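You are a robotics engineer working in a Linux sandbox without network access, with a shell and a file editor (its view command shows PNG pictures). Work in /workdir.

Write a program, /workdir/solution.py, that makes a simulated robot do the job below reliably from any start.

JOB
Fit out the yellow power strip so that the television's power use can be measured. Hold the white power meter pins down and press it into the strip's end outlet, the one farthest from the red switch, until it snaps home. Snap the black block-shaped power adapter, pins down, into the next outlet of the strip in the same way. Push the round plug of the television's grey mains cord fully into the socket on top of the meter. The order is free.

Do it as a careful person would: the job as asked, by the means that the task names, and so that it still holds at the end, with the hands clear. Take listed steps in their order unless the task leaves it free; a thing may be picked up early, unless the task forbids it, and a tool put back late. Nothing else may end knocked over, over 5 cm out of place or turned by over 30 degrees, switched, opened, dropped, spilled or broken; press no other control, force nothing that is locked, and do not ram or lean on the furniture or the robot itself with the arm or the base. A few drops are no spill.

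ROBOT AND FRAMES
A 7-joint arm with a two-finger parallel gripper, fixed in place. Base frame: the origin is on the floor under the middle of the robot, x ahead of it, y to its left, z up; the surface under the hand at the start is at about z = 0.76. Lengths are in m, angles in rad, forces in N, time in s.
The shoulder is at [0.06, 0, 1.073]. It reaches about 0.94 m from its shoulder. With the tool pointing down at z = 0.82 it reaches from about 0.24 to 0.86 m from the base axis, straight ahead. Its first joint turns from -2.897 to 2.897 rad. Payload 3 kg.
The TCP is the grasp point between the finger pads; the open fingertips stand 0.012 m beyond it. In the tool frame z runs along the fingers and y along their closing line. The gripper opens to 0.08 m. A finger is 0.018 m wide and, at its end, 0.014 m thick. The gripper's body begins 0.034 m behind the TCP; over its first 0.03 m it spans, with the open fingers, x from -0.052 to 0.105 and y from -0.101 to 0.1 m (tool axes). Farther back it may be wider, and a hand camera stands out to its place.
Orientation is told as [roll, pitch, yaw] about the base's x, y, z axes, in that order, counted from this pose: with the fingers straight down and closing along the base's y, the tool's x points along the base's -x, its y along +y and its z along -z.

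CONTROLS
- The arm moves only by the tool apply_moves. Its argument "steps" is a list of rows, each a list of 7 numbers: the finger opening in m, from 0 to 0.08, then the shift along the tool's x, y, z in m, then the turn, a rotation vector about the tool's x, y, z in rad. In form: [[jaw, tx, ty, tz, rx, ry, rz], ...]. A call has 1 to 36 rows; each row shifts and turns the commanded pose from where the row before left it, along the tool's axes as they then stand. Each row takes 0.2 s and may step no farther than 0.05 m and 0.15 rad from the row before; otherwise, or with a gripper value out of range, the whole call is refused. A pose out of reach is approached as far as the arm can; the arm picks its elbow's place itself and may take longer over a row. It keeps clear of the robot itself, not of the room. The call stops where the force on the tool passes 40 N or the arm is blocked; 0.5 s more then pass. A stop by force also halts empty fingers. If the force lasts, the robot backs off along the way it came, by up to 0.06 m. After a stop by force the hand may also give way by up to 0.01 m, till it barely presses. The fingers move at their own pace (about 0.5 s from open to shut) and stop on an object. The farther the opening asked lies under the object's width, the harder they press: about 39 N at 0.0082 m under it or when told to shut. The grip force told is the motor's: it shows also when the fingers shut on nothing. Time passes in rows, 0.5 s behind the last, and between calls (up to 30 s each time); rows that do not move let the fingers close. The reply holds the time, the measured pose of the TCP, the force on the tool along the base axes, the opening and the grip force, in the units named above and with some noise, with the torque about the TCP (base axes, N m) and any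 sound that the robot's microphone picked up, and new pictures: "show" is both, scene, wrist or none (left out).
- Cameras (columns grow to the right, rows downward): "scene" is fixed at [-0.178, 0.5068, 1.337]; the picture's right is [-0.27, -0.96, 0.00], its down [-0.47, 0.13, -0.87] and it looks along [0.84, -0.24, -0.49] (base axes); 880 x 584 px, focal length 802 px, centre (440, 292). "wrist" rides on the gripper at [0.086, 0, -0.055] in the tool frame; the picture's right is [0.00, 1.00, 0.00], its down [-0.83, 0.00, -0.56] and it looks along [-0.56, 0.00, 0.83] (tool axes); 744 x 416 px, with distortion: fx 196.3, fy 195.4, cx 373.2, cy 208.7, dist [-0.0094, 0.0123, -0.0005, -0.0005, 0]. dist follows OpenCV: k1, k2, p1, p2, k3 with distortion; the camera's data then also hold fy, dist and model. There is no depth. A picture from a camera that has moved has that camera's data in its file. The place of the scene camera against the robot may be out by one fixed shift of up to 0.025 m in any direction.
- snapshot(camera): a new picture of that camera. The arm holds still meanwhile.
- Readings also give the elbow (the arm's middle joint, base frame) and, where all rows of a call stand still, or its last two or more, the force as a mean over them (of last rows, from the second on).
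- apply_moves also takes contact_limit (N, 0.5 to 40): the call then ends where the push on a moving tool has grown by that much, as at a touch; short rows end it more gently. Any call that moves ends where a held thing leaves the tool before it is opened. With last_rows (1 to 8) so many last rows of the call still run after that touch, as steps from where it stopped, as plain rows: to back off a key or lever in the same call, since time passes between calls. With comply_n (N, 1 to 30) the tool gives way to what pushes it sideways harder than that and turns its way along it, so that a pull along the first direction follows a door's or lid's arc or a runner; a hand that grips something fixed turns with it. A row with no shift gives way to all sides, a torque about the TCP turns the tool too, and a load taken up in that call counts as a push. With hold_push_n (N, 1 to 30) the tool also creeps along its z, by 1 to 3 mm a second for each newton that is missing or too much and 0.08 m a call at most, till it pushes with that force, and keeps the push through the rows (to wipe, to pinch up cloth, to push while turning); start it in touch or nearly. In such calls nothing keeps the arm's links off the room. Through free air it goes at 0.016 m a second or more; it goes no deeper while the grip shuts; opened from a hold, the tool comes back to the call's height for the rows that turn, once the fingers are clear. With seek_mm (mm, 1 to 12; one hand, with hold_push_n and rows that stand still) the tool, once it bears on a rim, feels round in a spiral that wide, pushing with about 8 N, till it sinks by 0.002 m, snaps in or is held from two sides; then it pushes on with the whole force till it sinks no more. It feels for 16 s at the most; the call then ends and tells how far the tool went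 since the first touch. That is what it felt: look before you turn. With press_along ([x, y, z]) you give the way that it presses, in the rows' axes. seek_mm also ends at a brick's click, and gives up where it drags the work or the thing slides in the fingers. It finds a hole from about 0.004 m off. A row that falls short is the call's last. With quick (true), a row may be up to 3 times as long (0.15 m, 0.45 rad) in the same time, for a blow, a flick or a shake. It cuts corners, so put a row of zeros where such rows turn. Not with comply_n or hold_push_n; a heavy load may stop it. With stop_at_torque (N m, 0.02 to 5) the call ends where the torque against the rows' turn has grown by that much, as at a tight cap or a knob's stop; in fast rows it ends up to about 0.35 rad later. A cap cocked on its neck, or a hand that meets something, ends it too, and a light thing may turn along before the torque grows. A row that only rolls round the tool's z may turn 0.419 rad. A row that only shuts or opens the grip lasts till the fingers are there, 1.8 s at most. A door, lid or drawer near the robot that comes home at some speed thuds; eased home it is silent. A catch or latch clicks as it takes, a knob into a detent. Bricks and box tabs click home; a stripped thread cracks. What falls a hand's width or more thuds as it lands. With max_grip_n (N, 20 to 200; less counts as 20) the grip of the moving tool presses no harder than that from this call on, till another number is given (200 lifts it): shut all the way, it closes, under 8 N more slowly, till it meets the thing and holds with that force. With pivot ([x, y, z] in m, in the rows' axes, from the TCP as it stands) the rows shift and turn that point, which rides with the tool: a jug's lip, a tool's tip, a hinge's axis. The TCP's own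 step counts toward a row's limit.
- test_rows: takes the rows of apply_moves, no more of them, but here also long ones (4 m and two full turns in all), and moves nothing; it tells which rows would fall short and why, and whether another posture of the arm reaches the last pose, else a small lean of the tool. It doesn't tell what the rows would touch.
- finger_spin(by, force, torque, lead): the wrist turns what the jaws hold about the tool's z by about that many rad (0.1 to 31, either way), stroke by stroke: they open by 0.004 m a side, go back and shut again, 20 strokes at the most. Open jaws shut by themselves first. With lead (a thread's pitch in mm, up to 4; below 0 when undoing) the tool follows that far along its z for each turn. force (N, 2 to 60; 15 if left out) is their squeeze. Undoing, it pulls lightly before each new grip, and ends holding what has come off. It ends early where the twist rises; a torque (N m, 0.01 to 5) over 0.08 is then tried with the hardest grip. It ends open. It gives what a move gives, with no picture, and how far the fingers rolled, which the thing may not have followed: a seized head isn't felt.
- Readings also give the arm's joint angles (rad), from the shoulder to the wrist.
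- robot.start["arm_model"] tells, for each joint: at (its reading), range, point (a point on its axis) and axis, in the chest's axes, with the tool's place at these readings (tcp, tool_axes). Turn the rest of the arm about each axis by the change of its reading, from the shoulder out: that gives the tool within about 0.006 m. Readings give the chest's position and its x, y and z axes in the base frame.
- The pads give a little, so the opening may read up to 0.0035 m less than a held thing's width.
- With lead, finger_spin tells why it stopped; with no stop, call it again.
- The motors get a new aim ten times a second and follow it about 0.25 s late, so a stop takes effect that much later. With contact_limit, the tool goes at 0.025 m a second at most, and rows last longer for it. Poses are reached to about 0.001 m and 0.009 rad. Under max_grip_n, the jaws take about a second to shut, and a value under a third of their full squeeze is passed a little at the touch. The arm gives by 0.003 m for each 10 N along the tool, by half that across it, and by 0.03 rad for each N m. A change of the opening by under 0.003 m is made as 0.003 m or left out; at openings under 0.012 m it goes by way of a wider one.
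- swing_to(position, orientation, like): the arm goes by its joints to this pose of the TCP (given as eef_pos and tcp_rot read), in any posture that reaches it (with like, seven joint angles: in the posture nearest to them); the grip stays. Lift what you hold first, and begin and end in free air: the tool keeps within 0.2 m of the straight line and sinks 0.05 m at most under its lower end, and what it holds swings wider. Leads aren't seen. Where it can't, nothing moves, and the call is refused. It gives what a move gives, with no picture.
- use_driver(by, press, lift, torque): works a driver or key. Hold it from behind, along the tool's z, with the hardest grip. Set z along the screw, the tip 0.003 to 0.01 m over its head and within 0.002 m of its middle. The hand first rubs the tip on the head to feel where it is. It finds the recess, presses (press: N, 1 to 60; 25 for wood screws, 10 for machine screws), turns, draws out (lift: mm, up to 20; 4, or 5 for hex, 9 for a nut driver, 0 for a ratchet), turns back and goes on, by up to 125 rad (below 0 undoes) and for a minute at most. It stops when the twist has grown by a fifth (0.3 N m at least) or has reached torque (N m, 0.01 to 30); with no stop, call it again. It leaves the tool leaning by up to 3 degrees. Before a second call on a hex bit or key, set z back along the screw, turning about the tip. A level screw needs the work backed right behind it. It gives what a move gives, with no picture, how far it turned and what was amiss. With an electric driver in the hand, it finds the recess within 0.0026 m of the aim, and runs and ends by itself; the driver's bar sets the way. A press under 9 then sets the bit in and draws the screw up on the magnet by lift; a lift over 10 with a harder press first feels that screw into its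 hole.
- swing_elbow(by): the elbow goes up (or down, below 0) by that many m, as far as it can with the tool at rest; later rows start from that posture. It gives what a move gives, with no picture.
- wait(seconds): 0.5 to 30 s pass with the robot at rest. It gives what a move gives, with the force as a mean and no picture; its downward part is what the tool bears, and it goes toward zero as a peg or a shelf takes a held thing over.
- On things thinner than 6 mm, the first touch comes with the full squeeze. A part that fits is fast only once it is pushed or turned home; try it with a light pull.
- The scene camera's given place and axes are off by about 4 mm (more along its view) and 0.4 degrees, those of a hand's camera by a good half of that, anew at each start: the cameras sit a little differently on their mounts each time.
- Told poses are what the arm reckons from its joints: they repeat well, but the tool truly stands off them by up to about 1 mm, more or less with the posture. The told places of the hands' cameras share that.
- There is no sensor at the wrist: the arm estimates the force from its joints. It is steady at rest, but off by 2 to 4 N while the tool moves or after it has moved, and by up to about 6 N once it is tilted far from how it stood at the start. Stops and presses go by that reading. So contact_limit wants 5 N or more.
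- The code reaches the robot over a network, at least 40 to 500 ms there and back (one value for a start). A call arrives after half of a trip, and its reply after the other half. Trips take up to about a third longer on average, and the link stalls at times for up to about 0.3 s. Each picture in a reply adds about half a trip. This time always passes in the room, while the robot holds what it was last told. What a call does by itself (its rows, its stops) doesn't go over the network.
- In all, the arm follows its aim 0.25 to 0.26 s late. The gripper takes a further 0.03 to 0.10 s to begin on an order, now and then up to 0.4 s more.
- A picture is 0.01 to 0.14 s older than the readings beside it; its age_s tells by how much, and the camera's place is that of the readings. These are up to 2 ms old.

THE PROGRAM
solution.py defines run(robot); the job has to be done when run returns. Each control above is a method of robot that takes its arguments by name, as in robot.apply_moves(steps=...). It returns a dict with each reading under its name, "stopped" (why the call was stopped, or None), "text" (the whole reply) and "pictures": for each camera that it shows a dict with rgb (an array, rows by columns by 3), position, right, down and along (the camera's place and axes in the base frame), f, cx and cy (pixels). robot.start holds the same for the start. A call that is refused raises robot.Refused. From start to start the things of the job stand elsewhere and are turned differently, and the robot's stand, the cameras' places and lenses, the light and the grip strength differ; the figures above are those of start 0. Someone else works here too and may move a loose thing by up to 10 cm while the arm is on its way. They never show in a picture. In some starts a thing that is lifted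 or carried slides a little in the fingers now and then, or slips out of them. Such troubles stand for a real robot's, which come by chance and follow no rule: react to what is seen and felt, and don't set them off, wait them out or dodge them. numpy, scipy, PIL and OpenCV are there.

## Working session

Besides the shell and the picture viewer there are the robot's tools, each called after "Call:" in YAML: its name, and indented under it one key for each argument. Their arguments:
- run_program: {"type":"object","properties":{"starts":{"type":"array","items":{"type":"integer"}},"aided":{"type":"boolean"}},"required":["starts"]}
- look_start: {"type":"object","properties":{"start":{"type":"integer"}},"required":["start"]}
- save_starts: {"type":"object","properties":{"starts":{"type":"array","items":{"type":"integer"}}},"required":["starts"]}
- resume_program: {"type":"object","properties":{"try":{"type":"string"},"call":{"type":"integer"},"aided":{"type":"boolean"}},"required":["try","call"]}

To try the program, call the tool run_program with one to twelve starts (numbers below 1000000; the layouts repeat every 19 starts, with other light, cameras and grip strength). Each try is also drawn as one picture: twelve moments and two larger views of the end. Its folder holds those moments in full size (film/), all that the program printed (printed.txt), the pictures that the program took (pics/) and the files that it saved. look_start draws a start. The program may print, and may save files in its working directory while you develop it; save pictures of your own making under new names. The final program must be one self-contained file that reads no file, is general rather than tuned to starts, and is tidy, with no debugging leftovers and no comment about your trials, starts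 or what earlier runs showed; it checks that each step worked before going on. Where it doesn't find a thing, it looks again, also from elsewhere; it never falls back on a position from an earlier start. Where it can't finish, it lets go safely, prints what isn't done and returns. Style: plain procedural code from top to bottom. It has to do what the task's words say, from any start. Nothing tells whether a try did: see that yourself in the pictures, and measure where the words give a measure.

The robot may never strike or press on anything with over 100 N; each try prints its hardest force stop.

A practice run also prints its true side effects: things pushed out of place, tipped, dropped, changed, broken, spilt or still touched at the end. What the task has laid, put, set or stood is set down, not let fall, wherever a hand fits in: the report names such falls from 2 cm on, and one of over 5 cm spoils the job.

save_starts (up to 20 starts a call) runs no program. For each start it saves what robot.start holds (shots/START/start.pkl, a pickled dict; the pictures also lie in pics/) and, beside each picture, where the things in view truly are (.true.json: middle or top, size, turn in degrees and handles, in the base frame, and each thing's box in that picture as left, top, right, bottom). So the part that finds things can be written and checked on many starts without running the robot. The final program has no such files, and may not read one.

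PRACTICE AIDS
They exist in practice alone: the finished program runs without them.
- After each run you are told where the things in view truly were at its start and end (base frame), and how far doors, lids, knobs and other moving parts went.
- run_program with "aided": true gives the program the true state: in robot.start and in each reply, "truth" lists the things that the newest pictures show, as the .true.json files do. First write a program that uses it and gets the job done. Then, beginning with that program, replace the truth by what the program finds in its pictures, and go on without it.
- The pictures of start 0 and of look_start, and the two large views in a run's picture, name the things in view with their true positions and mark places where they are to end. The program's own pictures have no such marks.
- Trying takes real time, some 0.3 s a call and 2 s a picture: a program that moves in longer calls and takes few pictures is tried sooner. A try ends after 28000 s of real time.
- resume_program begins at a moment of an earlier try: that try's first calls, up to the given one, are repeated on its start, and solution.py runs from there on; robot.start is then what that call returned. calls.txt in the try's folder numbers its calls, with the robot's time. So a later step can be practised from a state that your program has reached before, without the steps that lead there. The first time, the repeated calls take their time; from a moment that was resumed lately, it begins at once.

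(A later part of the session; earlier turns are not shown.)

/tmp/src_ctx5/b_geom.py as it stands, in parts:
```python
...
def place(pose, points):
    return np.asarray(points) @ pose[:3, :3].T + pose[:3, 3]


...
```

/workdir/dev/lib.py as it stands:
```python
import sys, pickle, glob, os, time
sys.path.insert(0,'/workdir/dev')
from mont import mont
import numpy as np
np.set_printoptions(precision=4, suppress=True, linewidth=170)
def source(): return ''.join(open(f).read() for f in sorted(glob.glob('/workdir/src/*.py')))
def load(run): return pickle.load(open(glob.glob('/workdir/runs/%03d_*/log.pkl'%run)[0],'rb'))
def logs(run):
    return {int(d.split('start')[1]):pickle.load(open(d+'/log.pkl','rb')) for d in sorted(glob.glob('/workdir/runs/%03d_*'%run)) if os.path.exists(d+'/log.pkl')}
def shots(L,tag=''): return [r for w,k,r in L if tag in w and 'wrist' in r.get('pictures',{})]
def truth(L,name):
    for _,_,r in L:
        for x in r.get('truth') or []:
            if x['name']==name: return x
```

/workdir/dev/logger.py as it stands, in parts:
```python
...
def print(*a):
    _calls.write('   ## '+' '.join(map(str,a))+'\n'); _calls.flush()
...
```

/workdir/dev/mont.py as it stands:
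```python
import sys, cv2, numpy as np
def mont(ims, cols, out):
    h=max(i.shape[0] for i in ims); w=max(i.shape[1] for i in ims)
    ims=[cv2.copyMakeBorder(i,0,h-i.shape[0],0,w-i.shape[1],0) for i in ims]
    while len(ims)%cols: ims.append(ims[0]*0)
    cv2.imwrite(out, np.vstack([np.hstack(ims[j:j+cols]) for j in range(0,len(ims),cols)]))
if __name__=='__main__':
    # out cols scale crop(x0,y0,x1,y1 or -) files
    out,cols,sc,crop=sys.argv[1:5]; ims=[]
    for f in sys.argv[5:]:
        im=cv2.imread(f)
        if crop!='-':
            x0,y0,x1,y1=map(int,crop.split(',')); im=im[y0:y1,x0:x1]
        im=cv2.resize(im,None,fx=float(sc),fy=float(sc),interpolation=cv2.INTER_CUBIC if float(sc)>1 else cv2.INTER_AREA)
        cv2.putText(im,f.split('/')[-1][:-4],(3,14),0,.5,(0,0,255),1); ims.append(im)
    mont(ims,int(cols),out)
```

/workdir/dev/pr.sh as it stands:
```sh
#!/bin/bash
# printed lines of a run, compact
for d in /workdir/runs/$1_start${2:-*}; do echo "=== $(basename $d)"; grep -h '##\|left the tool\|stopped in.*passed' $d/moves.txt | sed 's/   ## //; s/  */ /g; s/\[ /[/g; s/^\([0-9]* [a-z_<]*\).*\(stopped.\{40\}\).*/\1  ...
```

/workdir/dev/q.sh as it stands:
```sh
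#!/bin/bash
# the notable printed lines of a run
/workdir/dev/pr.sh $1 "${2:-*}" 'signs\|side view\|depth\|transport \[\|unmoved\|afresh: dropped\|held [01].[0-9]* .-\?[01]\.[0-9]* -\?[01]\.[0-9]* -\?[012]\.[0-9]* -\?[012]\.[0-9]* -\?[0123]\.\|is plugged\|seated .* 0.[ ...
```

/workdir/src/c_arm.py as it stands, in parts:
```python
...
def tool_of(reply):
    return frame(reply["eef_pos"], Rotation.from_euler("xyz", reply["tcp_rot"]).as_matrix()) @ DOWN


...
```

Call:
run_program:
  starts: [10,16,2,3,8,11,12,14]
  aided: true

```text
start 10: the program ran to its end; ended at 606 s after 294 calls; force stops 0; side effects: none; picture: runs/028_start10/film.png
truly, at the start (base frame, m): second board outlet middle [0.458, 0.535, 0.794], turned -33.0 degrees; right board outlet middle [0.565, 0.465, 0.794], turned -33.0 degrees; television plug middle [0.474, 0.344, 0.793], turned -153.0 degrees; meter outlet middle [0.396, 0.302, 0.82], turned -50.0 degrees; power adapter middle [0.344, 0.471, 0.791], turned -45.0 degrees; meter mode key middle [0.369, 0.364, 0.804], slid to -0.0 (shut 0.0, open 0.001); dust brush middle [-0.071, 0.707, 0.778], turned -31.0 degrees; meter reset key middle [0.384, 0.346, 0.81], slid to -0.0 (shut 0.0, open 0.001); power board switch middle [0.312, 0.628, 0.796], turned to 12.0 degrees (shut -12.0, open 12.0); power meter middle [0.378, 0.323, 0.782], turned -50.0 degrees
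truly, at the end (base frame, m): television plug middle [0.567, 0.463, 0.857], turned -34.0 degrees; meter outlet middle [0.567, 0.462, 0.838], turned -34.0 degrees; meter reset key middle [0.542, 0.502, 0.84], slid to -0.0 (shut 0.0, open 0.001); meter mode key middle [0.522, 0.516, 0.84], slid to -0.0 (shut 0.0, open 0.001); power meter middle [0.536, 0.483, 0.809], turned -34.0 degrees; power adapter middle [0.455, 0.531, 0.811], turned -33.0 degrees; gamepad plug middle [0.72, 0.486, 0.791], turned -91.0 degrees; power board middle [0.443, 0.543, 0.777], turned -33.0 degrees; gamepad cord middle [0.737, 0.559, 0.767]; game cartridge middle [0.866, 0.438, 0.828], turned -91.0 degrees; phono plug middle [0.683, 0.7, 0.765], turned -37.0 degrees; adapter cord middle [0.749, 0.666, 0.771]; sixteen-bit game console middle [0.856, 0.438, 0.794], turned -91.0 degrees; phono plug middle [0.696, 0.715, 0.765], turned -27.0 degrees; phono plug middle [0.814, 0.277, 0.765], turned 164.0 degrees; universal remote right key middle [0.732, 0.751, 0.779], slid to -0.0 (shut 0.0, open 0.001)
truly, parts that move: meter mode key slides from 0 (shut) to 1 (open) mm: -0 at the start, -0 to -0 on the way, -0 at the end; meter reset key slides from 0 (shut) to 1 (open) mm: -0 at the start, -0 to -0 on the way, -0 at the end; power board switch turns from -12 (shut) to 12 (open) degrees: 12 at the start, 12 to 12 on the way, 12 at the end; universal remote louder key slides from 0 (shut) to 1 (open) mm: -0 at the start, -0 to -0 on the way, -0 at the end; console power switch slides from 0 (shut) to 12 (open) mm: 12 at the start, 12 to 12 on the way, 12 at the end; console reset button slides from 0 (shut) to 3 (open) mm: -0 at the start, -0 to -0 on the way, -0 at the end; universal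 remote mute key slides from 0 (shut) to 1 (open) mm: -0 at the start, -0 to -0 on the way, -0 at the end; television remote power key slides from 0 (shut) to 1 (open) mm: -0 at the start, -0 to -0 on the way, -0 at the end

start 16: the program ran to its end; ended at 660 s after 394 calls; force stops 0; side effects: none; picture: runs/028_start16/film.png
truly, at the start (base frame, m): second board outlet middle [0.493, 0.499, 0.794], turned -33.0 degrees; right board outlet middle [0.6, 0.43, 0.794], turned -33.0 degrees; television plug middle [0.508, 0.326, 0.793], turned -162.0 degrees; meter outlet middle [0.435, 0.272, 0.82], turned -49.0 degrees; power adapter middle [0.379, 0.436, 0.791], turned -45.0 degrees; meter mode key middle [0.407, 0.334, 0.804], slid to -0.0 (shut 0.0, open 0.001); power board switch middle [0.347, 0.593, 0.796], turned to 12.0 degrees (shut -12.0, open 12.0); meter reset key middle [0.423, 0.316, 0.81], slid to -0.0 (shut 0.0, open 0.001); power meter middle [0.417, 0.293, 0.782], turned -49.0 degrees
truly, at the end (base frame, m): television plug middle [0.6, 0.421, 0.858], turned -34.0 degrees; meter outlet middle [0.599, 0.419, 0.838], turned -34.0 degrees; meter reset key middle [0.574, 0.459, 0.84], slid to -0.0 (shut 0.0, open 0.001); meter mode key middle [0.554, 0.473, 0.84], slid to -0.0 (shut 0.0, open 0.001); power meter middle [0.569, 0.439, 0.809], turned -34.0 degrees; power adapter middle [0.489, 0.49, 0.811], turned -34.0 degrees; gamepad plug middle [0.756, 0.451, 0.791], turned -91.0 degrees; power board middle [0.476, 0.502, 0.777], turned -34.0 degrees; gamepad cord middle [0.772, 0.524, 0.767]; console power switch middle [0.862, 0.364, 0.832], slid to 0.012 (shut 0.0, open 0.012); game cartridge middle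 [0.901, 0.403, 0.828], turned -91.0 degrees; phono plug middle [0.718, 0.665, 0.765], turned -37.0 degrees; sixteen-bit game console middle [0.891, 0.403, 0.794], turned -91.0 degrees; adapter cord middle [0.785, 0.631, 0.771]; power board switch middle [0.347, 0.589, 0.796], turned to 12.0 degrees (shut -12.0, open 12.0); phono plug middle [0.731, 0.679, 0.765], turned -27.0 degrees
truly, parts that move: meter mode key slides from 0 (shut) to 1 (open) mm: -0 at the start, -0 to -0 on the way, -0 at the end; power board switch turns from -12 (shut) to 12 (open) degrees: 12 at the start, 12 to 12 on the way, 12 at the end; meter reset key slides from 0 (shut) to 1 (open) mm: -0 at the start, -0 to -0 on the way, -0 at the end; console power switch slides from 0 (shut) to 12 (open) mm: 12 at the start, 12 to 12 on the way, 12 at the end; console reset button slides from 0 (shut) to 3 (open) mm: -0 at the start, -0 to -0 on the way, -0 at the end

start 2: the program ran to its end; ended at 651 s after 358 calls; force stops 0; side effects: none; picture: runs/028_start2/film.png
truly, at the start (base frame, m): second board outlet middle [0.564, 0.57, 0.794], turned -33.0 degrees; right board outlet middle [0.671, 0.5, 0.794], turned -33.0 degrees; television plug middle [0.629, 0.297, 0.793], turned -51.0 degrees; meter outlet middle [0.498, 0.336, 0.82], turned -52.0 degrees; meter reset key middle [0.487, 0.381, 0.81], slid to -0.0 (shut 0.0, open 0.001); meter mode key middle [0.473, 0.4, 0.804], slid to -0.0 (shut 0.0, open 0.001); power meter middle [0.48, 0.359, 0.782], turned -52.0 degrees; power adapter middle [0.45, 0.506, 0.791], turned -45.0 degrees; power board switch middle [0.418, 0.664, 0.796], turned to 12.0 degrees (shut -12.0, open 12.0); power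 board middle [0.549, 0.579, 0.777], turned -33.0 degrees
truly, at the end (base frame, m): television plug middle [0.675, 0.498, 0.858], turned -33.0 degrees; meter outlet middle [0.674, 0.498, 0.838], turned -33.0 degrees; meter reset key middle [0.648, 0.538, 0.84], slid to -0.0 (shut 0.0, open 0.001); meter mode key middle [0.628, 0.551, 0.84], slid to -0.0 (shut 0.0, open 0.001); power meter middle [0.643, 0.518, 0.809], turned -33.0 degrees; power adapter middle [0.562, 0.567, 0.811], turned -33.0 degrees; gamepad plug middle [0.826, 0.521, 0.791], turned -91.0 degrees; power board middle [0.55, 0.579, 0.777], turned -33.0 degrees; gamepad cord middle [0.843, 0.595, 0.767]; console power switch middle [0.933, 0.434, 0.832], slid to 0.012 (shut 0.0, open 0.012); game cartridge middle [0.972, 0.474, 0.828], turned -91.0 degrees; phono plug middle [0.789, 0.736, 0.765], turned -37.0 degrees; adapter cord middle [0.856, 0.702, 0.771]; sixteen-bit game console middle [0.962, 0.474, 0.794], turned -91.0 degrees; phono plug middle [0.802, 0.75, 0.765], turned -27.0 degrees; phono plug middle [0.92, 0.312, 0.765], turned 164.0 degrees
truly, parts that move: meter reset key slides from 0 (shut) to 1 (open) mm: -0 at the start, -0 to -0 on the way, -0 at the end; meter mode key slides from 0 (shut) to 1 (open) mm: -0 at the start, -0 to -0 on the way, -0 at the end; power board switch turns from -12 (shut) to 12 (open) degrees: 12 at the start, 12 to 12 on the way, 12 at the end; console power switch slides from 0 (shut) to 12 (open) mm: 12 at the start, 12 to 12 on the way, 12 at the end; console reset button slides from 0 (shut) to 3 (open) mm: -0 at the start, -0 to -0 on the way, -0 at the end; universal remote mute key slides from 0 (shut) to 1 (open) mm: -0 at the start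, -0 to -0 on the way, -0 at the end; universal remote louder key slides from 0 (shut) to 1 (open) mm: -0 at the start, -0 to -0 on the way, -0 at the end; television remote power key slides from 0 (shut) to 1 (open) mm: -0 at the start, -0 to -0 on the way, -0 at the end

start 3: the program ran to its end; ended at 507 s after 285 calls; force stops 0; side effects: none; picture: runs/028_start3/film.png
truly, at the start (base frame, m): second board outlet middle [0.493, 0.57, 0.794], turned -33.0 degrees; right board outlet middle [0.6, 0.5, 0.794], turned -33.0 degrees; television plug middle [0.774, 0.25, 0.793], turned 108.0 degrees; meter outlet middle [0.427, 0.337, 0.82], turned -52.0 degrees; meter reset key middle [0.416, 0.382, 0.81], slid to -0.0 (shut 0.0, open 0.001); power meter middle [0.409, 0.359, 0.782], turned -52.0 degrees; meter mode key middle [0.402, 0.4, 0.804], slid to -0.0 (shut 0.0, open 0.001); power adapter middle [0.379, 0.506, 0.791], turned -45.0 degrees
truly, at the end (base frame, m): television plug middle [0.604, 0.499, 0.858], turned -33.0 degrees; meter outlet middle [0.603, 0.498, 0.838], turned -33.0 degrees; meter reset key middle [0.578, 0.538, 0.84], slid to -0.0 (shut 0.0, open 0.001); meter mode key middle [0.558, 0.551, 0.84], slid to -0.0 (shut 0.0, open 0.001); power meter middle [0.572, 0.518, 0.809], turned -33.0 degrees; power adapter middle [0.491, 0.567, 0.811], turned -33.0 degrees; gamepad plug middle [0.756, 0.521, 0.791], turned -91.0 degrees; power board middle [0.479, 0.579, 0.777], turned -33.0 degrees; gamepad cord middle [0.772, 0.595, 0.767]; game cartridge middle [0.901, 0.474, 0.828], turned -91.0 degrees; phono plug middle [0.718, 0.736, 0.765], turned -37.0 degrees; adapter cord middle [0.785, 0.702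, 0.771]; sixteen-bit game console middle [0.891, 0.474, 0.794], turned -91.0 degrees; phono plug middle [0.731, 0.75, 0.765], turned -27.0 degrees; phono plug middle [0.849, 0.312, 0.765], turned 164.0 degrees; universal remote right key middle [0.767, 0.786, 0.779], slid to -0.0 (shut 0.0, open 0.001)
truly, parts that move: meter reset key slides from 0 (shut) to 1 (open) mm: -0 at the start, -0 to -0 on the way, -0 at the end; meter mode key slides from 0 (shut) to 1 (open) mm: -0 at the start, -0 to -0 on the way, -0 at the end; power board switch turns from -12 (shut) to 12 (open) degrees: 12 at the start, 12 to 12 on the way, 12 at the end; console power switch slides from 0 (shut) to 12 (open) mm: 12 at the start, 12 to 12 on the way, 12 at the end; console reset button slides from 0 (shut) to 3 (open) mm: -0 at the start, -0 to -0 on the way, -0 at the end; television remote power key slides from 0 (shut) to 1 (open) mm: -0 at the start, -0 to -0 on the way, -0 at the end; television remote source key slides from 0 (shut) to 1 (open) mm: -0 at the start, -0 to -0 on the way, -0 at the end; television remote one key slides from 0 (shut) to 1 (open) mm: -0 at the start, -0 to -0 on the way, -0 at the end

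start 8: the program ran to its end; ended at 1014 s after 569 calls; force stops 0; side effects: none; picture: runs/028_start8/film.png
truly, at the start (base frame, m): second board outlet middle [0.493, 0.57, 0.794], turned -33.0 degrees; right board outlet middle [0.6, 0.5, 0.794], turned -33.0 degrees; television plug middle [0.745, 0.271, 0.793], turned 78.0 degrees; meter outlet middle [0.427, 0.337, 0.82], turned -52.0 degrees; power meter middle [0.409, 0.359, 0.782], turned -52.0 degrees; meter reset key middle [0.416, 0.382, 0.81], slid to -0.0 (shut 0.0, open 0.001); meter mode key middle [0.402, 0.4, 0.804], slid to -0.0 (shut 0.0, open 0.001)
truly, at the end (base frame, m): television plug middle [0.603, 0.499, 0.858], turned -33.0 degrees; meter outlet middle [0.602, 0.498, 0.838], turned -33.0 degrees; meter reset key middle [0.576, 0.538, 0.84], slid to -0.0 (shut 0.0, open 0.001); meter mode key middle [0.556, 0.551, 0.84], slid to -0.0 (shut 0.0, open 0.001); power meter middle [0.571, 0.518, 0.809], turned -33.0 degrees; power adapter middle [0.49, 0.567, 0.811], turned -33.0 degrees; gamepad plug middle [0.756, 0.521, 0.791], turned -91.0 degrees; power board middle [0.478, 0.579, 0.777], turned -33.0 degrees; phono plug middle [0.662, 0.67, 0.765], turned -59.0 degrees; gamepad cord middle [0.772, 0.595, 0.767]; phono plug middle [0.69, 0.695, 0.765], turned -47.0 degrees; console power switch middle [0.862, 0.435, 0.832], slid to 0.012 (shut 0.0, open 0.012); adapter cord middle [0.779, 0.649, 0.769]; universal remote mute key middle [0.721, 0.711, 0.779], slid to -0.0 (shut 0.0, open 0.001); universal remote louder key middle [0.742, 0.71, 0.779], slid to -0.0 (shut 0.0, open 0.001); universal remote right key middle [0.757, 0.711, 0.779],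 slid to -0.0 (shut 0.0, open 0.001)
truly, parts that move: meter reset key slides from 0 (shut) to 1 (open) mm: -0 at the start, -0 to -0 on the way, -0 at the end; meter mode key slides from 0 (shut) to 1 (open) mm: -0 at the start, -0 to -0 on the way, -0 at the end; power board switch turns from -12 (shut) to 12 (open) degrees: 12 at the start, 12 to 12 on the way, 12 at the end; console power switch slides from 0 (shut) to 12 (open) mm: 12 at the start, 12 to 12 on the way, 12 at the end; console reset button slides from 0 (shut) to 3 (open) mm: -0 at the start, -0 to -0 on the way, -0 at the end; universal remote mute key slides from 0 (shut) to 1 (open) mm: -0 at the start, -0 to -0 on the way, -0 at the end; universal remote louder key slides from 0 (shut) to 1 (open) mm: -0 at the start, -0 to -0 on the way, -0 at the end; universal remote menu key slides from 0 (shut) to 1 (open) mm: -0 at the start, -0 to -0 on the way, -0 at the end

start 11: the program ran to its end; ended at 577 s after 306 calls; force stops 0; side effects: none; picture: runs/028_start11/film.png
truly, at the start (base frame, m): second board outlet middle [0.493, 0.57, 0.794], turned -33.0 degrees; right board outlet middle [0.6, 0.5, 0.794], turned -33.0 degrees; television plug middle [0.497, 0.233, 0.793], turned -105.0 degrees; meter outlet middle [0.427, 0.336, 0.82], turned -52.0 degrees; meter reset key middle [0.416, 0.381, 0.81], slid to -0.0 (shut 0.0, open 0.001); meter mode key middle [0.402, 0.4, 0.804], slid to -0.0 (shut 0.0, open 0.001); power meter middle [0.409, 0.359, 0.782], turned -52.0 degrees; power adapter middle [0.379, 0.506, 0.791], turned -45.0 degrees
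truly, at the end (base frame, m): television plug middle [0.603, 0.499, 0.858], turned -33.0 degrees; meter outlet middle [0.603, 0.497, 0.838], turned -33.0 degrees; meter reset key middle [0.577, 0.537, 0.84], slid to -0.0 (shut 0.0, open 0.001); meter mode key middle [0.557, 0.55, 0.84], slid to -0.0 (shut 0.0, open 0.001); power meter middle [0.572, 0.517, 0.809], turned -33.0 degrees; power adapter middle [0.491, 0.566, 0.811], turned -33.0 degrees; gamepad plug middle [0.756, 0.521, 0.791], turned -91.0 degrees; power board middle [0.479, 0.578, 0.777], turned -33.0 degrees; gamepad cord middle [0.772, 0.595, 0.767]; console power switch middle [0.862, 0.434, 0.832], slid to 0.012 (shut 0.0, open 0.012); game cartridge middle [0.901, 0.474, 0.828], turned -91.0 degrees; phono plug middle [0.719, 0.736, 0.765], turned -37.0 degrees; adapter cord middle [0.785, 0.702, 0.771]; sixteen-bit game console middle [0.891, 0.474, 0.794], turned -91.0 degrees; phono plug middle [0.731, 0.75, 0.765], turned -27.0 degrees; power board switch middle [0.348, 0.663, 0.796], turned to 12.0 degrees (shut -12.0, open 12.0)
truly, parts that move: meter reset key slides from 0 (shut) to 1 (open) mm: -0 at the start, -0 to -0 on the way, -0 at the end; meter mode key slides from 0 (shut) to 1 (open) mm: -0 at the start, -0 to -0 on the way, -0 at the end; power board switch turns from -12 (shut) to 12 (open) degrees: 12 at the start, 12 to 12 on the way, 12 at the end; console power switch slides from 0 (shut) to 12 (open) mm: 12 at the start, 12 to 12 on the way, 12 at the end; console reset button slides from 0 (shut) to 3 (open) mm: -0 at the start, -0 to -0 on the way, -0 at the end; television remote power key slides from 0 (shut) to 1 (open) mm: -0 at the start, -0 to -0 on the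 way, -0 at the end; television remote one key slides from 0 (shut) to 1 (open) mm: -0 at the start, -0 to -0 on the way, -0 at the end; television remote source key slides from 0 (shut) to 1 (open) mm: -0 at the start, -0 to -0 on the way, -0 at the end

start 12: the program ran to its end; ended at 555 s after 303 calls; force stops 0; side effects: none; picture: runs/028_start12/film.png
truly, at the start (base frame, m): second board outlet middle [0.493, 0.57, 0.794], turned -33.0 degrees; right board outlet middle [0.6, 0.5, 0.794], turned -33.0 degrees; television plug middle [0.507, 0.196, 0.793], turned 96.0 degrees; meter outlet middle [0.427, 0.336, 0.82], turned -52.0 degrees; power adapter middle [0.379, 0.506, 0.791], turned -45.0 degrees; meter mode key middle [0.402, 0.4, 0.804], slid to -0.0 (shut 0.0, open 0.001); meter reset key middle [0.416, 0.381, 0.81], slid to -0.0 (shut 0.0, open 0.001); power meter middle [0.409, 0.359, 0.782], turned -52.0 degrees; power board switch middle [0.348, 0.664, 0.796], turned to 12.0 degrees (shut -12.0, open 12.0); power board middle [0.479, 0.579, 0.777], turned -33.0 degrees
truly, at the end (base frame, m): television plug middle [0.603, 0.498, 0.858], turned -32.0 degrees; meter outlet middle [0.603, 0.497, 0.838], turned -32.0 degrees; meter reset key middle [0.577, 0.536, 0.84], slid to -0.0 (shut 0.0, open 0.001); meter mode key middle [0.557, 0.549, 0.84], slid to -0.0 (shut 0.0, open 0.001); power meter middle [0.572, 0.516, 0.809], turned -32.0 degrees; power adapter middle [0.491, 0.565, 0.811], turned -33.0 degrees; gamepad plug middle [0.756, 0.521, 0.791], turned -91.0 degrees; power board middle [0.479, 0.578, 0.777], turned -33.0 degrees; gamepad cord middle [0.772, 0.595, 0.767]; console power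 switch middle [0.862, 0.434, 0.832], slid to 0.012 (shut 0.0, open 0.012); console reset button middle [0.862, 0.402, 0.831], slid to -0.0 (shut 0.0, open 0.003); game cartridge middle [0.901, 0.474, 0.828], turned -91.0 degrees; phono plug middle [0.719, 0.736, 0.765], turned -37.0 degrees; adapter cord middle [0.785, 0.702, 0.771]; sixteen-bit game console middle [0.891, 0.474, 0.794], turned -91.0 degrees; phono plug middle [0.731, 0.75, 0.765], turned -27.0 degrees
truly, parts that move: meter mode key slides from 0 (shut) to 1 (open) mm: -0 at the start, -0 to -0 on the way, -0 at the end; meter reset key slides from 0 (shut) to 1 (open) mm: -0 at the start, -0 to -0 on the way, -0 at the end; power board switch turns from -12 (shut) to 12 (open) degrees: 12 at the start, 12 to 12 on the way, 12 at the end; console power switch slides from 0 (shut) to 12 (open) mm: 12 at the start, 12 to 12 on the way, 12 at the end; console reset button slides from 0 (shut) to 3 (open) mm: -0 at the start, -0 to -0 on the way, -0 at the end; universal remote mute key slides from 0 (shut) to 1 (open) mm: -0 at the start, -0 to -0 on the way, -0 at the end; universal remote louder key slides from 0 (shut) to 1 (open) mm: -0 at the start, -0 to -0 on the way, -0 at the end; television remote power key slides from 0 (shut) to 1 (open) mm: -0 at the start, -0 to -0 on the way, -0 at the end

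start 14: the program ran to its end; ended at 678 s after 323 calls; force stops 0; side effects: none; picture: runs/028_start14/film.png
truly, at the start (base frame, m): second board outlet middle [0.528, 0.605, 0.794], turned -33.0 degrees; right board outlet middle [0.636, 0.536, 0.794], turned -33.0 degrees; television plug middle [0.675, 0.225, 0.793], turned 122.0 degrees; meter outlet middle [0.462, 0.372, 0.82], turned -52.0 degrees; meter reset key middle [0.452, 0.417, 0.81], slid to -0.0 (shut 0.0, open 0.001); meter mode key middle [0.437, 0.435, 0.804], slid to -0.0 (shut 0.0, open 0.001); power meter middle [0.445, 0.394, 0.782], turned -52.0 degrees; power adapter middle [0.414, 0.542, 0.791], turned -45.0 degrees
truly, at the end (base frame, m): television plug middle [0.635, 0.526, 0.857], turned -34.0 degrees; meter outlet middle [0.634, 0.525, 0.838], turned -34.0 degrees; meter reset key middle [0.61, 0.566, 0.84], slid to -0.0 (shut 0.0, open 0.001); meter mode key middle [0.59, 0.579, 0.84], slid to -0.0 (shut 0.0, open 0.001); power meter middle [0.604, 0.546, 0.809], turned -34.0 degrees; power adapter middle [0.524, 0.597, 0.811], turned -34.0 degrees; gamepad plug middle [0.791, 0.556, 0.791], turned -91.0 degrees; power board middle [0.512, 0.609, 0.777], turned -34.0 degrees; gamepad cord middle [0.808, 0.63, 0.767]; console power switch middle [0.898, 0.47, 0.832], slid to 0.012 (shut 0.0, open 0.012); console reset button middle [0.897, 0.438, 0.831], slid to -0.0 (shut 0.0, open 0.003); game cartridge middle [0.936, 0.509, 0.828], turned -91.0 degrees; phono plug middle [0.754, 0.771, 0.765], turned -37.0 degrees; sixteen-bit game console middle [0.926, 0.509, 0.794], turned -91.0 degrees; adapter cord middle [0.82, 0.736, 0.771]; phono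 plug middle [0.767, 0.785, 0.765], turned -27.0 degrees
truly, parts that move: meter reset key slides from 0 (shut) to 1 (open) mm: -0 at the start, -0 to -0 on the way, -0 at the end; meter mode key slides from 0 (shut) to 1 (open) mm: -0 at the start, -0 to -0 on the way, -0 at the end; power board switch turns from -12 (shut) to 12 (open) degrees: 12 at the start, 12 to 12 on the way, 12 at the end; console power switch slides from 0 (shut) to 12 (open) mm: 12 at the start, 12 to 12 on the way, 12 at the end; console reset button slides from 0 (shut) to 3 (open) mm: -0 at the start, -0 to -0 on the way, -0 at the end; universal remote mute key slides from 0 (shut) to 1 (open) mm: -0 at the start, -0 to -0 on the way, -0 at the end; universal remote louder key slides from 0 (shut) to 1 (open) mm: -0 at the start, -0 to -0 on the way, -0 at the end; television remote power key slides from 0 (shut) to 1 (open) mm: -0 at the start, -0 to -0 on the way, -0 at the end
```

```bash
cd /workdir; cp solution.py /tmp/sol_028.py; dev/q.sh 028 | grep -v "still .* -\?[01]\.[0-9]$" | cut -c1-130
```

```text
=== 028_start10
inspect adapter 0.86 [0.343 0.471 0.799] 0 -0.0
inspect power meter 0.98 [0.376 0.325 0.793] 165 -0.002
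take power meter yaw 130.0 lean 15 theta 0 crowd 4
inspect television plug 0.93 [0.473 0.344 0.786] 0 0.0
twist 7 0.71 1.99 0.57 yaw -151
 truth plug: dyaw 1 tilt 0/0 d [-1. 0. -0.]
take television plug yaw -1.0 lean 0 theta 0 crowd 0
held 0.49 [-0. 0. -0. -0.3 4.3 -0. ]
 truth plug: dyaw 2 tilt 1/0 d [-1. 1. -0.]
=== 028_start11
inspect adapter 0.86 [0.378 0.507 0.798] 1 -0.0
inspect power meter 1.0 [0.408 0.361 0.792] 15 -0.002
held 0.96 [4.5 0.6 -10.7 -0.1 -4.5 -0.2]
held 0.97 [2.3 0.1 -14.5 -0.2 -3. 0.7]
inspect television plug 0.82 [0.497 0.234 0.786] 0 0.0
twist 6 0.65 4.15 1.67 yaw -107
 truth plug: dyaw -2 tilt 0/1 d [0. 1. -1.]
take television plug yaw -67.0 lean 1 theta 0 crowd 0
held 0.83 [0. -0. -3.4 -0.1 -0.3 0.2]
 truth plug: dyaw 8 tilt 2/1 d [-2. 1. -0.]
seek [-0.3 0.9 16.8 0.2 -0.1 0.5] 
seek [1.8 1.1 16.4 0.3 0.1 0.1] 
=== 028_start12
inspect adapter 0.83 [0.379 0.505 0.798] 0 0.0
inspect power meter 1.0 [0.408 0.36 0.792] 165 -0.003
inspect television plug 0.87 [0.507 0.196 0.786] 1 0.0
twist 6 0.74 2.55 0.78 yaw 98
 truth plug: dyaw 2 tilt 1/2 d [-0. -0. -0.]
take television plug yaw 58.0 lean 2 theta 0 crowd 0
Starting afresh: a place is out of reach.
inspect television plug 0.86 [0.603 0.497 0.849] 2 0.063
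=== 028_start14
inspect adapter 0.83 [0.414 0.542 0.799] 0 -0.001
inspect power meter 0.96 [0.443 0.395 0.792] 15 -0.002
inspect power meter 0.92 [0.603 0.546 0.819] 1 0.02
inspect television plug 0.94 [0.674 0.225 0.786] 1 0.0
twist 6 0.75 3.78 0.57 yaw 120
 truth plug: dyaw -2 tilt 0/0 d [-1. 0. -0.]
take television plug yaw 90.0 lean 0 theta 0 crowd 0
held 0.92 [-0.3 -0.1 -3.1 -1.4 4.3 0.2]
 truth plug: dyaw -1 tilt 3/3 d [0. -1. -1.]
held 0.71 [-0. 0.1 -0.4 0.1 -5.5 -0.4]
 truth plug: dyaw -1 tilt 4/5 d [-0. 2. 3.]
=== 028_start16
inspect adapter 0.83 [0.38 0.437 0.799] 1 -0.0
inspect power meter 0.92 [0.416 0.295 0.792] 15 -0.017
turn over -31 15 -> 14 [0.362 0.345 0.761] lean 14
take power meter yaw 131.0 lean 15 theta 0 crowd 0
inspect power meter 0.98 [0.362 0.346 0.792] 15 -0.003
take power meter yaw 131.0 lean 15 theta 0 crowd 0
inspect power meter 0.94 [0.569 0.439 0.819] 0 0.02
inspect television plug 0.91 [0.506 0.323 0.786] 1 -0.0
twist 6 0.75 3.36 1.57 yaw -158
 truth plug: dyaw -0 tilt 0/0 d [0. 0. -0.]
take television plug yaw 82.0 lean 0 theta 0 crowd 0
press 32 2.2 [1.8, 2.7, 3.3]
press 35 2.1 [-7.4, -3.6, 33.6]
press 38 2.3 [-7.8, -4.0, 35.2]
=== 028_start2
inspect adapter 0.86 [0.45 0.506 0.799] 0 -0.0
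inspect power meter 1.0 [0.479 0.361 0.792] 15 -0.002
socket unseen
inspect television plug 0.93 [0.63 0.297 0.787] 1 0.001
twist 7 0.73 3.14 0.73 yaw -47
 truth plug: dyaw 4 tilt 0/0 d [1. 0. 0.]
take television plug yaw 173.0 lean 0 theta 0 crowd 0
held 0.92 [-1.2 1.4 -14.5 4.7 4.6 0.2]
 truth plug: dyaw 37 tilt 8/6 d [-1. 1. -0.]
seek [0. 0.4 16.7 0.9 0.2 1.1] 
seek [-0.3 0.8 16.8 0.5 0.3 1.1] 
seek [0.9 0. 16.4 0.5 -0.2 -0.1] 
seek [-0.5 1.3 15.9 0.1 0.1 1. ] 
seek [-0.3 0.6 15.8 0.6 0. -0.3] 
seek [-0.6 0.3 15.6 0.1 0.1 -1.1] 
press 32 -0.3 [-3.1, -2.3, 22.8]
=== 028_start3
inspect adapter 0.85 [0.38 0.508 0.799] 0 -0.001
inspect power meter 0.96 [0.409 0.361 0.792] 15 -0.002
held 0.96 [2.3 0.6 -14.6 -0.5 -1.3 1.8]
held 0.98 [5.8 0.1 -9.5 -0.5 -5.5 -0.3]
inspect television plug 0.79 [0.775 0.25 0.787] 0 0.0
twist 5 0.66 3.08 0.78 yaw 110
 truth plug: dyaw 2 tilt 0/0 d [0. 1. 0.]
take television plug yaw 120.0 lean 0 theta 0 crowd 0
held 0.86 [0.2 -0.1 -2.4 -0.4 -5. -0.2]
 truth plug: dyaw -2 tilt 5/6 d [0. 1. 1.]
held 0.65 [-0.1 0.1 1.9 -0.8 -4. -0.2]
 truth plug: dyaw -3 tilt 3/4 d [-1. 1. 3.]
=== 028_start8
inspect adapter 0.83 [0.378 0.505 0.798] 1 -0.001
held 0.41 [9.4 0.2 -17.1 -0.1 -28. 0.1]
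held 0.75 [6.7 -0.4 -21.7 -0.4 -28.9 0.2]
Starting afresh: the adapter met something on its way.
While putting it back: the adapter met something on its way.
inspect adapter 0.82 [0.418 0.514 0.782] 1 -0.016
inspect adapter 0.71 [0.419 0.515 0.783] 0 -0.016
turn over 1239 179 -> 90 [0.447 0.483 0.76 ] lean 56
take adapter yaw 48.0 lean 34 theta 146 crowd 70
held 0.75 [0. -1. -2.2 -0.5 -19.3 -0.2]
held 0.74 [0.3 0.7 0.5 -0.3 12.6 0.7]
held 0.79 [-1.3 0.7 3. -0.2 15.5 0.2]
inspect adapter 0.82 [0.438 0.484 0.792] 90 -0.001
turn over 440 90 -> 0 [0.436 0.495 0.76 ] lean 34
take adapter yaw 169.0 lean 56 theta 34 crowd 0
inspect adapter 0.76 [0.434 0.496 0.798] 0 -0.001
take adapter yaw -41.0 lean 0 theta 0 crowd 0
inspect power meter 1.0 [0.407 0.359 0.792] 165 -0.002
socket unseen
inspect television plug 0.93 [0.744 0.27 0.786] 1 0.0
twist 5 0.74 1.95 0.56 yaw 77
 truth plug: dyaw -1 tilt 0/1 d [-1. -1. -0.]
take television plug yaw 127.0 lean 1 theta 0 crowd 0
held 0.86 [-0.1 0. -0.4 -0.9 -4.7 -0.2]
 truth plug: dyaw -3 tilt 1/6 d [-1. -2. 2.]
held 0.88 [-0.2 0. -5.9 -0.1 2. -0.1]
 truth plug: dyaw -4 tilt 2/1 d [-1. -2. 1.]
seek [0.5 1.5 16.3 0.4 -0.2 1.1] 
```

```bash
cd /workdir; sed -n '/take adapter/,/inspect adapter/p' runs/028_start8/moves.txt | head -75 | sed 's/  */ /g; s/q\[[^]]*\]//; s/<advance<plug_in//; s/<approach<insert//' | cut -c1-190
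```

```text
 ## take adapter yaw 45.0 lean 1 theta 0 crowd 0
43 travel<take {} n0 | t83 p[0.3787, 0.5062, 0.96] r[-0.3 -0.8 45.3] F[-0.2, -0.4, 0.1] op0.0799  
44 move<travel<take {} n3 | t85 p[0.378, 0.5066, 0.8654] r[-0.2 -0.7 44.8] F[1.4, 0.1, 0.1] op0.0722  
45 look<take {'show': 'wrist'} n1 | t86 p[0.3776, 0.5066, 0.865] r[-0.3 -0.6 44.8] F[1.1, -0.5, -0.3] op0.0722  
 ## unmoved 0.98 [ -0. 0. 0. -19. 3. -2.]
46 move<take {'contact_limit': 10} n2 | t89 p[0.3792, 0.5051, 0.7935] r[-0.3 -0.8 45.2] F[1.9, 3.0, 1.4] op0.0722  
47 move<take {'contact_limit': 10} n1 | t90 p[0.3784, 0.5062, 0.7952] r[-0.3 -0.8 45.2] F[2.8, 3.4, 0.1] op0.0722  
48 look<take {'show': 'wrist'} n1 | t91 p[0.3785, 0.5061, 0.7952] r[-0.3 -0.8 45.2] F[2.8, 3.4, 0.1] op0.0722  
 ## unmoved 1.0 [-1. 0. 1. 3. 10. 1.]
49 set_jaw<take {} n4 | t93 p[0.3784, 0.5064, 0.7951] r[-0.3 -0.8 45.1] F[3.8, 3.2, -0.1] op0.0477  
 ## transport [0, 10, 14, 14, 23, 27, 31]
50 transport {'contact_limit': 12} n6 | t97 p[0.4249, 0.5317, 0.8273] r[-0.3 -0.7 50.4] F[-0.1, -0.9, -4.3] op0.0481  
51 look<transport {'show': 'wrist'} n1 | t98 p[0.4249, 0.5317, 0.8273] r[-0.3 -0.7 50.4] F[-0.1, -0.9, -4.3] op0.0481  
 ## held 0.41 [ 9.4 0.2 -17.1 -0.1 -28. 0.1]
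 ## transport [11, 31, 35, 39]
52 transport {'contact_limit': 12} n4 | t100 p[0.4403, 0.5386, 0.8563] r[ 0.2 -7.4 52. ] F[-1.1, 0.2, -3.0] op0.0481  
53 look<transport {'show': 'wrist'} n1 | t101 p[0.4403, 0.5385, 0.8562] r[ 0.2 -7.3 52. ] F[-1.1, 0.2, -3.0] op0.0481  
 ## held 0.75 [ 6.7 -0.4 -21.7 -0.4 -28.9 0.2]
 ## transport [20, 32, 38, 44]
54 transport {'contact_limit': 12} n3 | t103 p[0.4457, 0.5402, 0.8793] r[ 0.8 -14.7 52.4] F[0.9, 1.0, -5.2] op0.0481  
55 look<transport {'show': 'wrist'} n1 | t104 p[0.4459, 0.5403, 0.8793] r[ 0.8 -14.6 52.4] F[0.8, 0.9, -5.2] op0.0481  
 ## held 0.73 [ 0.1 -0.1 -0.9 -0. -2.2 0.1]
 ## transport [42, 46, 46, 44]
56 transport {'contact_limit': 12} n3 | t106 p[0.451, 0.5412, 0.8823] r[ 1.3 -22.1 53. ] F[3.9, -0.9, -5.6] op0.0481  
57 look<transport {'show': 'wrist'} n1 | t107 p[0.4515, 0.5408, 0.8824] r[ 1.3 -22.1 53. ] F[3.0, -0.8, -4.4] op0.0481  
 ## held 0.73 [ 0.6 -0.2 -0.6 0.1 -0.6 -0.1]
 ## transport [44, 44, 43, 45]
58 transport {'contact_limit': 12} n3 | t108 p[0.4562, 0.5419, 0.8836] r[ 1.9 -29.7 53.7] F[0.7, 0.3, -4.3] op0.0481  
59 look<transport {'show': 'wrist'} n1 | t109 p[0.4561, 0.542, 0.8837] r[ 1.9 -29.7 53.7] F[0.8, 0.3, -4.3] op0.0481  
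 ## held 0.73 [ 0.2 0.2 -0.6 -0. -0.6 -0. ]
 ## transport [44, 45, 45, 45]
60 transport {'contact_limit': 12} n3 | t111 p[0.4608, 0.542, 0.8848] r[ 1.8 -37.5 54.2] F[1.9, -3.0, -2.8] op0.0481  
61 look<transport {'show': 'wrist'} n1 | t112 p[0.461, 0.5416, 0.8845] r[ 1.9 -37.4 54.2] F[1.5, -2.8, -2.6] op0.0481  
 ## held 0.72 [ 0.2 -0.3 -0.3 0. -0.7 0. ]
 ## transport [45, 45, 45, 45]
62 transport {'contact_limit': 12} n3 | t113 p[0.4657, 0.5427, 0.8814] r[ 1.9 -45.3 54.7] F[0.2, -1.5, -5.3] op0.0481  
63 look<transport {'show': 'wrist'} n1 | t114 p[0.466, 0.5427, 0.8817] r[ 1.9 -45.3 54.6] F[0.4, -1.3, -5.2] op0.0481  
 ## held 0.75 [ 0.1 0.1 0.2 -0.2 0.5 0.3]
 ## transport [45, 45, 45, 45]
64 transport {'contact_limit': 12} n3 | t116 p[0.4708, 0.5433, 0.8791] r[ 1.8 -52.5 55.1] F[1.1, -1.5, -4.7] op0.0481  
65 look<transport {'show': 'wrist'} n1 | t117 p[0.4706, 0.5433, 0.879] r[ 1.8 -52.4 55.2] F[1.6, -2.0, -4.7] op0.0481  
 ## held 0.73 [ 0.1 -0.1 -0.1 0.1 -0.4 -0.2]
 ## transport [45, 45, 45, 45]
66 transport {'contact_limit': 12} n3 | t118 p[0.4706, 0.5433, 0.8789] r[ 1.8 -52.4 55.2] F[1.6, -1.9, -4.6] op0.0481  
67 look<transport {'show': 'wrist'} n1 | t119 p[0.4706, 0.5433, 0.8789] r[ 1.8 -52.4 55.2] F[1.6, -1.9, -4.7] op0.0481  
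 ## held 0.74 [ 0.1 0. -0. 0. -0.2 -0.1]
 ## transport [45, 45, 45, 45]
68 transport {'contact_limit': 12} n3 | t120 p[0.4706, 0.5433, 0.8789] r[ 1.8 -52.4 55.2] F[1.6, -1.9, -4.7] op0.0481  
69 look<transport {'show': 'wrist'} n1 | t121 p[0.4706, 0.5433, 0.8789] r[ 1.8 -52.4 55.2] F[1.6, -1.9, -4.7] op0.0481  
 ## held 0.75 [ 0.1 0. -0.1 -0. -0.2 0. ]
 ## transport [45, 45, 45, 45]
70 transport {'contact_limit': 12} n3 | t122 p[0.4706, 0.5433, 0.8789] r[ 1.8 -52.4 55.2] F[1.6, -1.9, -4.7] op0.0481  
71 look<transport {'show': 'wrist'} n1 | t123 p[0.4706, 0.5433, 0.8789] r[ 1.8 -52.4 55.2] F[1.6, -2.0, -4.7] op0.0481  
 ## held 0.72 [ 0. 0. -0.1 0. -0.3 -0.1]
 ## transport [44, 45, 45, 45]
72 transport {'contact_limit': 12} n3 | t125 p[0.4706, 0.5433, 0.8789] r[ 1.8 -52.4 55.2] F[1.6, -1.9, -4.8] op0.0481  
73 look<transport {'show': 'wrist'} n1 | t126 p[0.4706, 0.5433, 0.8789] r[ 1.8 -52.4 55.2] F[1.5, -2.0, -4.8] op0.0481  
 ## held 0.73 [ 0. -0. -0. -0. -0.2 0. ]
 ## transport [44, 45, 45, 45]
74 transport {'contact_limit': 12} n3 | t127 p[0.4706, 0.5433, 0.8789] r[ 1.8 -52.4 55.2] F[1.6, -2.0, -4.8] op0.0481  
75 look<transport {'show': 'wrist'} n1 | t128 p[0.4706, 0.5433, 0.8789] r[ 1.8 -52.4 55.2] F[1.6, -2.1, -4.8] op0.0481  
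 ## held 0.74 [ 0. 0.1 -0. 0. 0.2 -0.1]
 ## transport [44, 45, 45, 45]
76 transport {'contact_limit': 12} n3 | t129 p[0.4706, 0.5433, 0.8789] r[ 1.8 -52.4 55.2] F[1.6, -2.0, -4.8] op0.0481  
77 look<transport {'show': 'wrist'} n1 | t130 p[0.4706, 0.5433, 0.8789] r[ 1.8 -52.4 55.2] F[1.6, -2.0, -4.7] op0.0481  
 ## held 0.74 [-0. -0. -0.1 0. -0.2 -0. ]
 ## transport [44, 45, 45, 45]
78 transport {'contact_limit': 12} n3 | t132 p[0.4706, 0.5433, 0.8789] r[ 1.8 -52.4 55.2] F[1.6, -2.0, -4.7] op0.0481  
79 look<transport {'show': 'wrist'} n1 | t132 p[0.4706, 0.5433, 0.8789] r[ 1.8 -52.4 55.2] F[1.5, -2.0, -4.7] op0.0481  
 ## held 0.73 [ 0. -0. -0.1 -0. -0.3 0. ]
 ## transport [44, 45, 45, 45]
80 transport {'contact_limit': 12} n3 | t134 p[0.4714, 0.5428, 0.8803] r[ 1.8 -52.4 55.1] F[4.0, -1.9, -3.6] op0.0481  
81 look<transport {'show': 'wrist'} n1 | t135 p[0.4714, 0.5432, 0.8805] r[ 1.8 -52.4 55.2] F[3.5, -1.6, -4.1] op0.0481  
 ## held 0.74 [ 0.3 0.1 0.2 -0. -0.2 -0. ]
 ## transport [46, 45, 45, 45]
```

View /workdir/runs/028_start8/film.png

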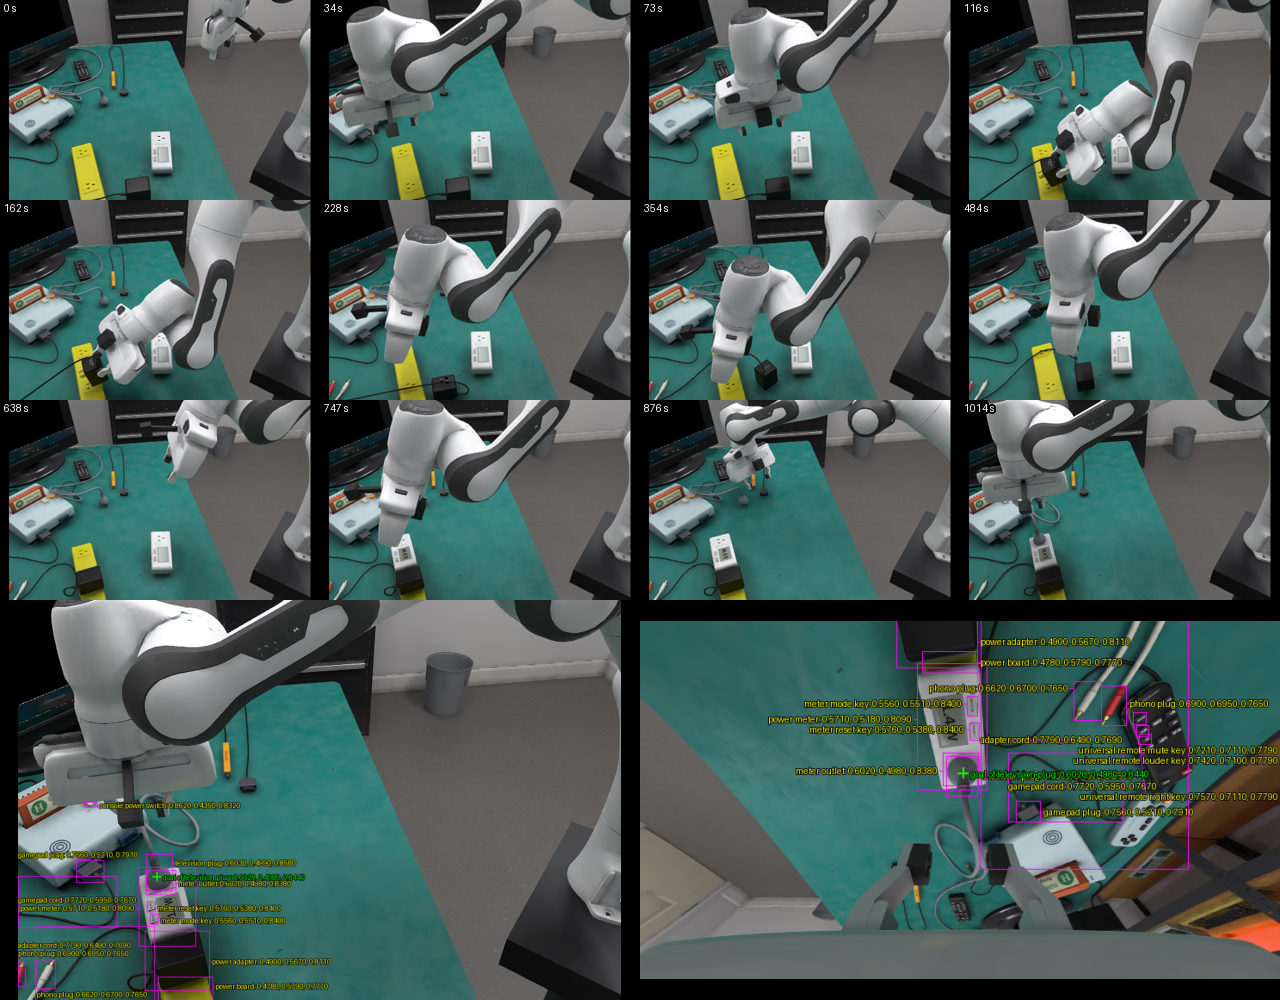

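```bash
cd /workdir/dev; cat wr.py; cat > t34.py <<'EOF'
from lib import *
exec(source())
run,s=int(sys.argv[1]),int(sys.argv[2]); name=sys.argv[3]
L=logs(run)[s] if 0 else pickle.load(open('/workdir/runs/%03d_start%d/log.pkl'%(run,s),'rb'))
for i in map(int,sys.argv[4:]):
    w,k,r=L[i]
    for x in r.get('truth') or []:
        if x['name']==name: print(i,{a:b for a,b in x.items() if a not in('name','box')}, 'in tool',np.round(place(inv(tool_of(r)),x['centre'])*1e3,1))
EOF
python3 t34.py 28 8 "power adapter" 48 51 53 55 61; python3 wr.py 28 8 2 0.8 48 51 53 61
```

```text
# wr.py run start cols scale idx... : wrist pictures by log index
from lib import *
import cv2
L=logs(int(sys.argv[1]))[int(sys.argv[2])]; ims=[]
for i in sys.argv[5:]:
    i=int(i)
    while 'wrist' not in L[i][2].get('pictures',{}): i+=1
    im=cv2.resize(L[i][2]['pictures']['wrist']['rgb'][...,::-1],None,fx=float(sys.argv[4]),fy=float(sys.argv[4]),interpolation=cv2.INTER_AREA); cv2.putText(im,str(i),(3,14),0,.5,(0,0,255)); ims.append(im)
mont(ims,int(sys.argv[3]),'/workdir/v/'+os.environ.get('O','a')+'.png')
48 {'centre': [0.379, 0.506, 0.791], 'size': [0.048, 0.064, 0.062], 'yaw': -45.0, 'tilt': 0, 'foot_top_z': [0.76, 0.822]} in tool [-0.2 -0.4  4.2]
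51 {'centre': [0.422, 0.529, 0.793], 'size': [0.048, 0.064, 0.062], 'yaw': -38.0, 'tilt': 28, 'foot_top_z': [0.751, 0.836]} in tool [ 4.3  0.7 34.2]
53 {'centre': [0.439, 0.539, 0.822], 'size': [0.048, 0.064, 0.062], 'yaw': -37.0, 'tilt': 35, 'foot_top_z': [0.778, 0.866]} in tool [ 4.7  1.2 33.9]
55 {'centre': [0.447, 0.544, 0.845], 'size': [0.048, 0.064, 0.062], 'yaw': -36.0, 'tilt': 42, 'foot_top_z': [0.8, 0.891]} in tool [ 5.2  0.9 34.1]
61 {'centre': [0.469, 0.556, 0.854], 'size': [0.048, 0.064, 0.062], 'yaw': -33.0, 'tilt': 65, 'foot_top_z': [0.811, 0.897]} in tool [ 5.5  0.8 34.2]
```

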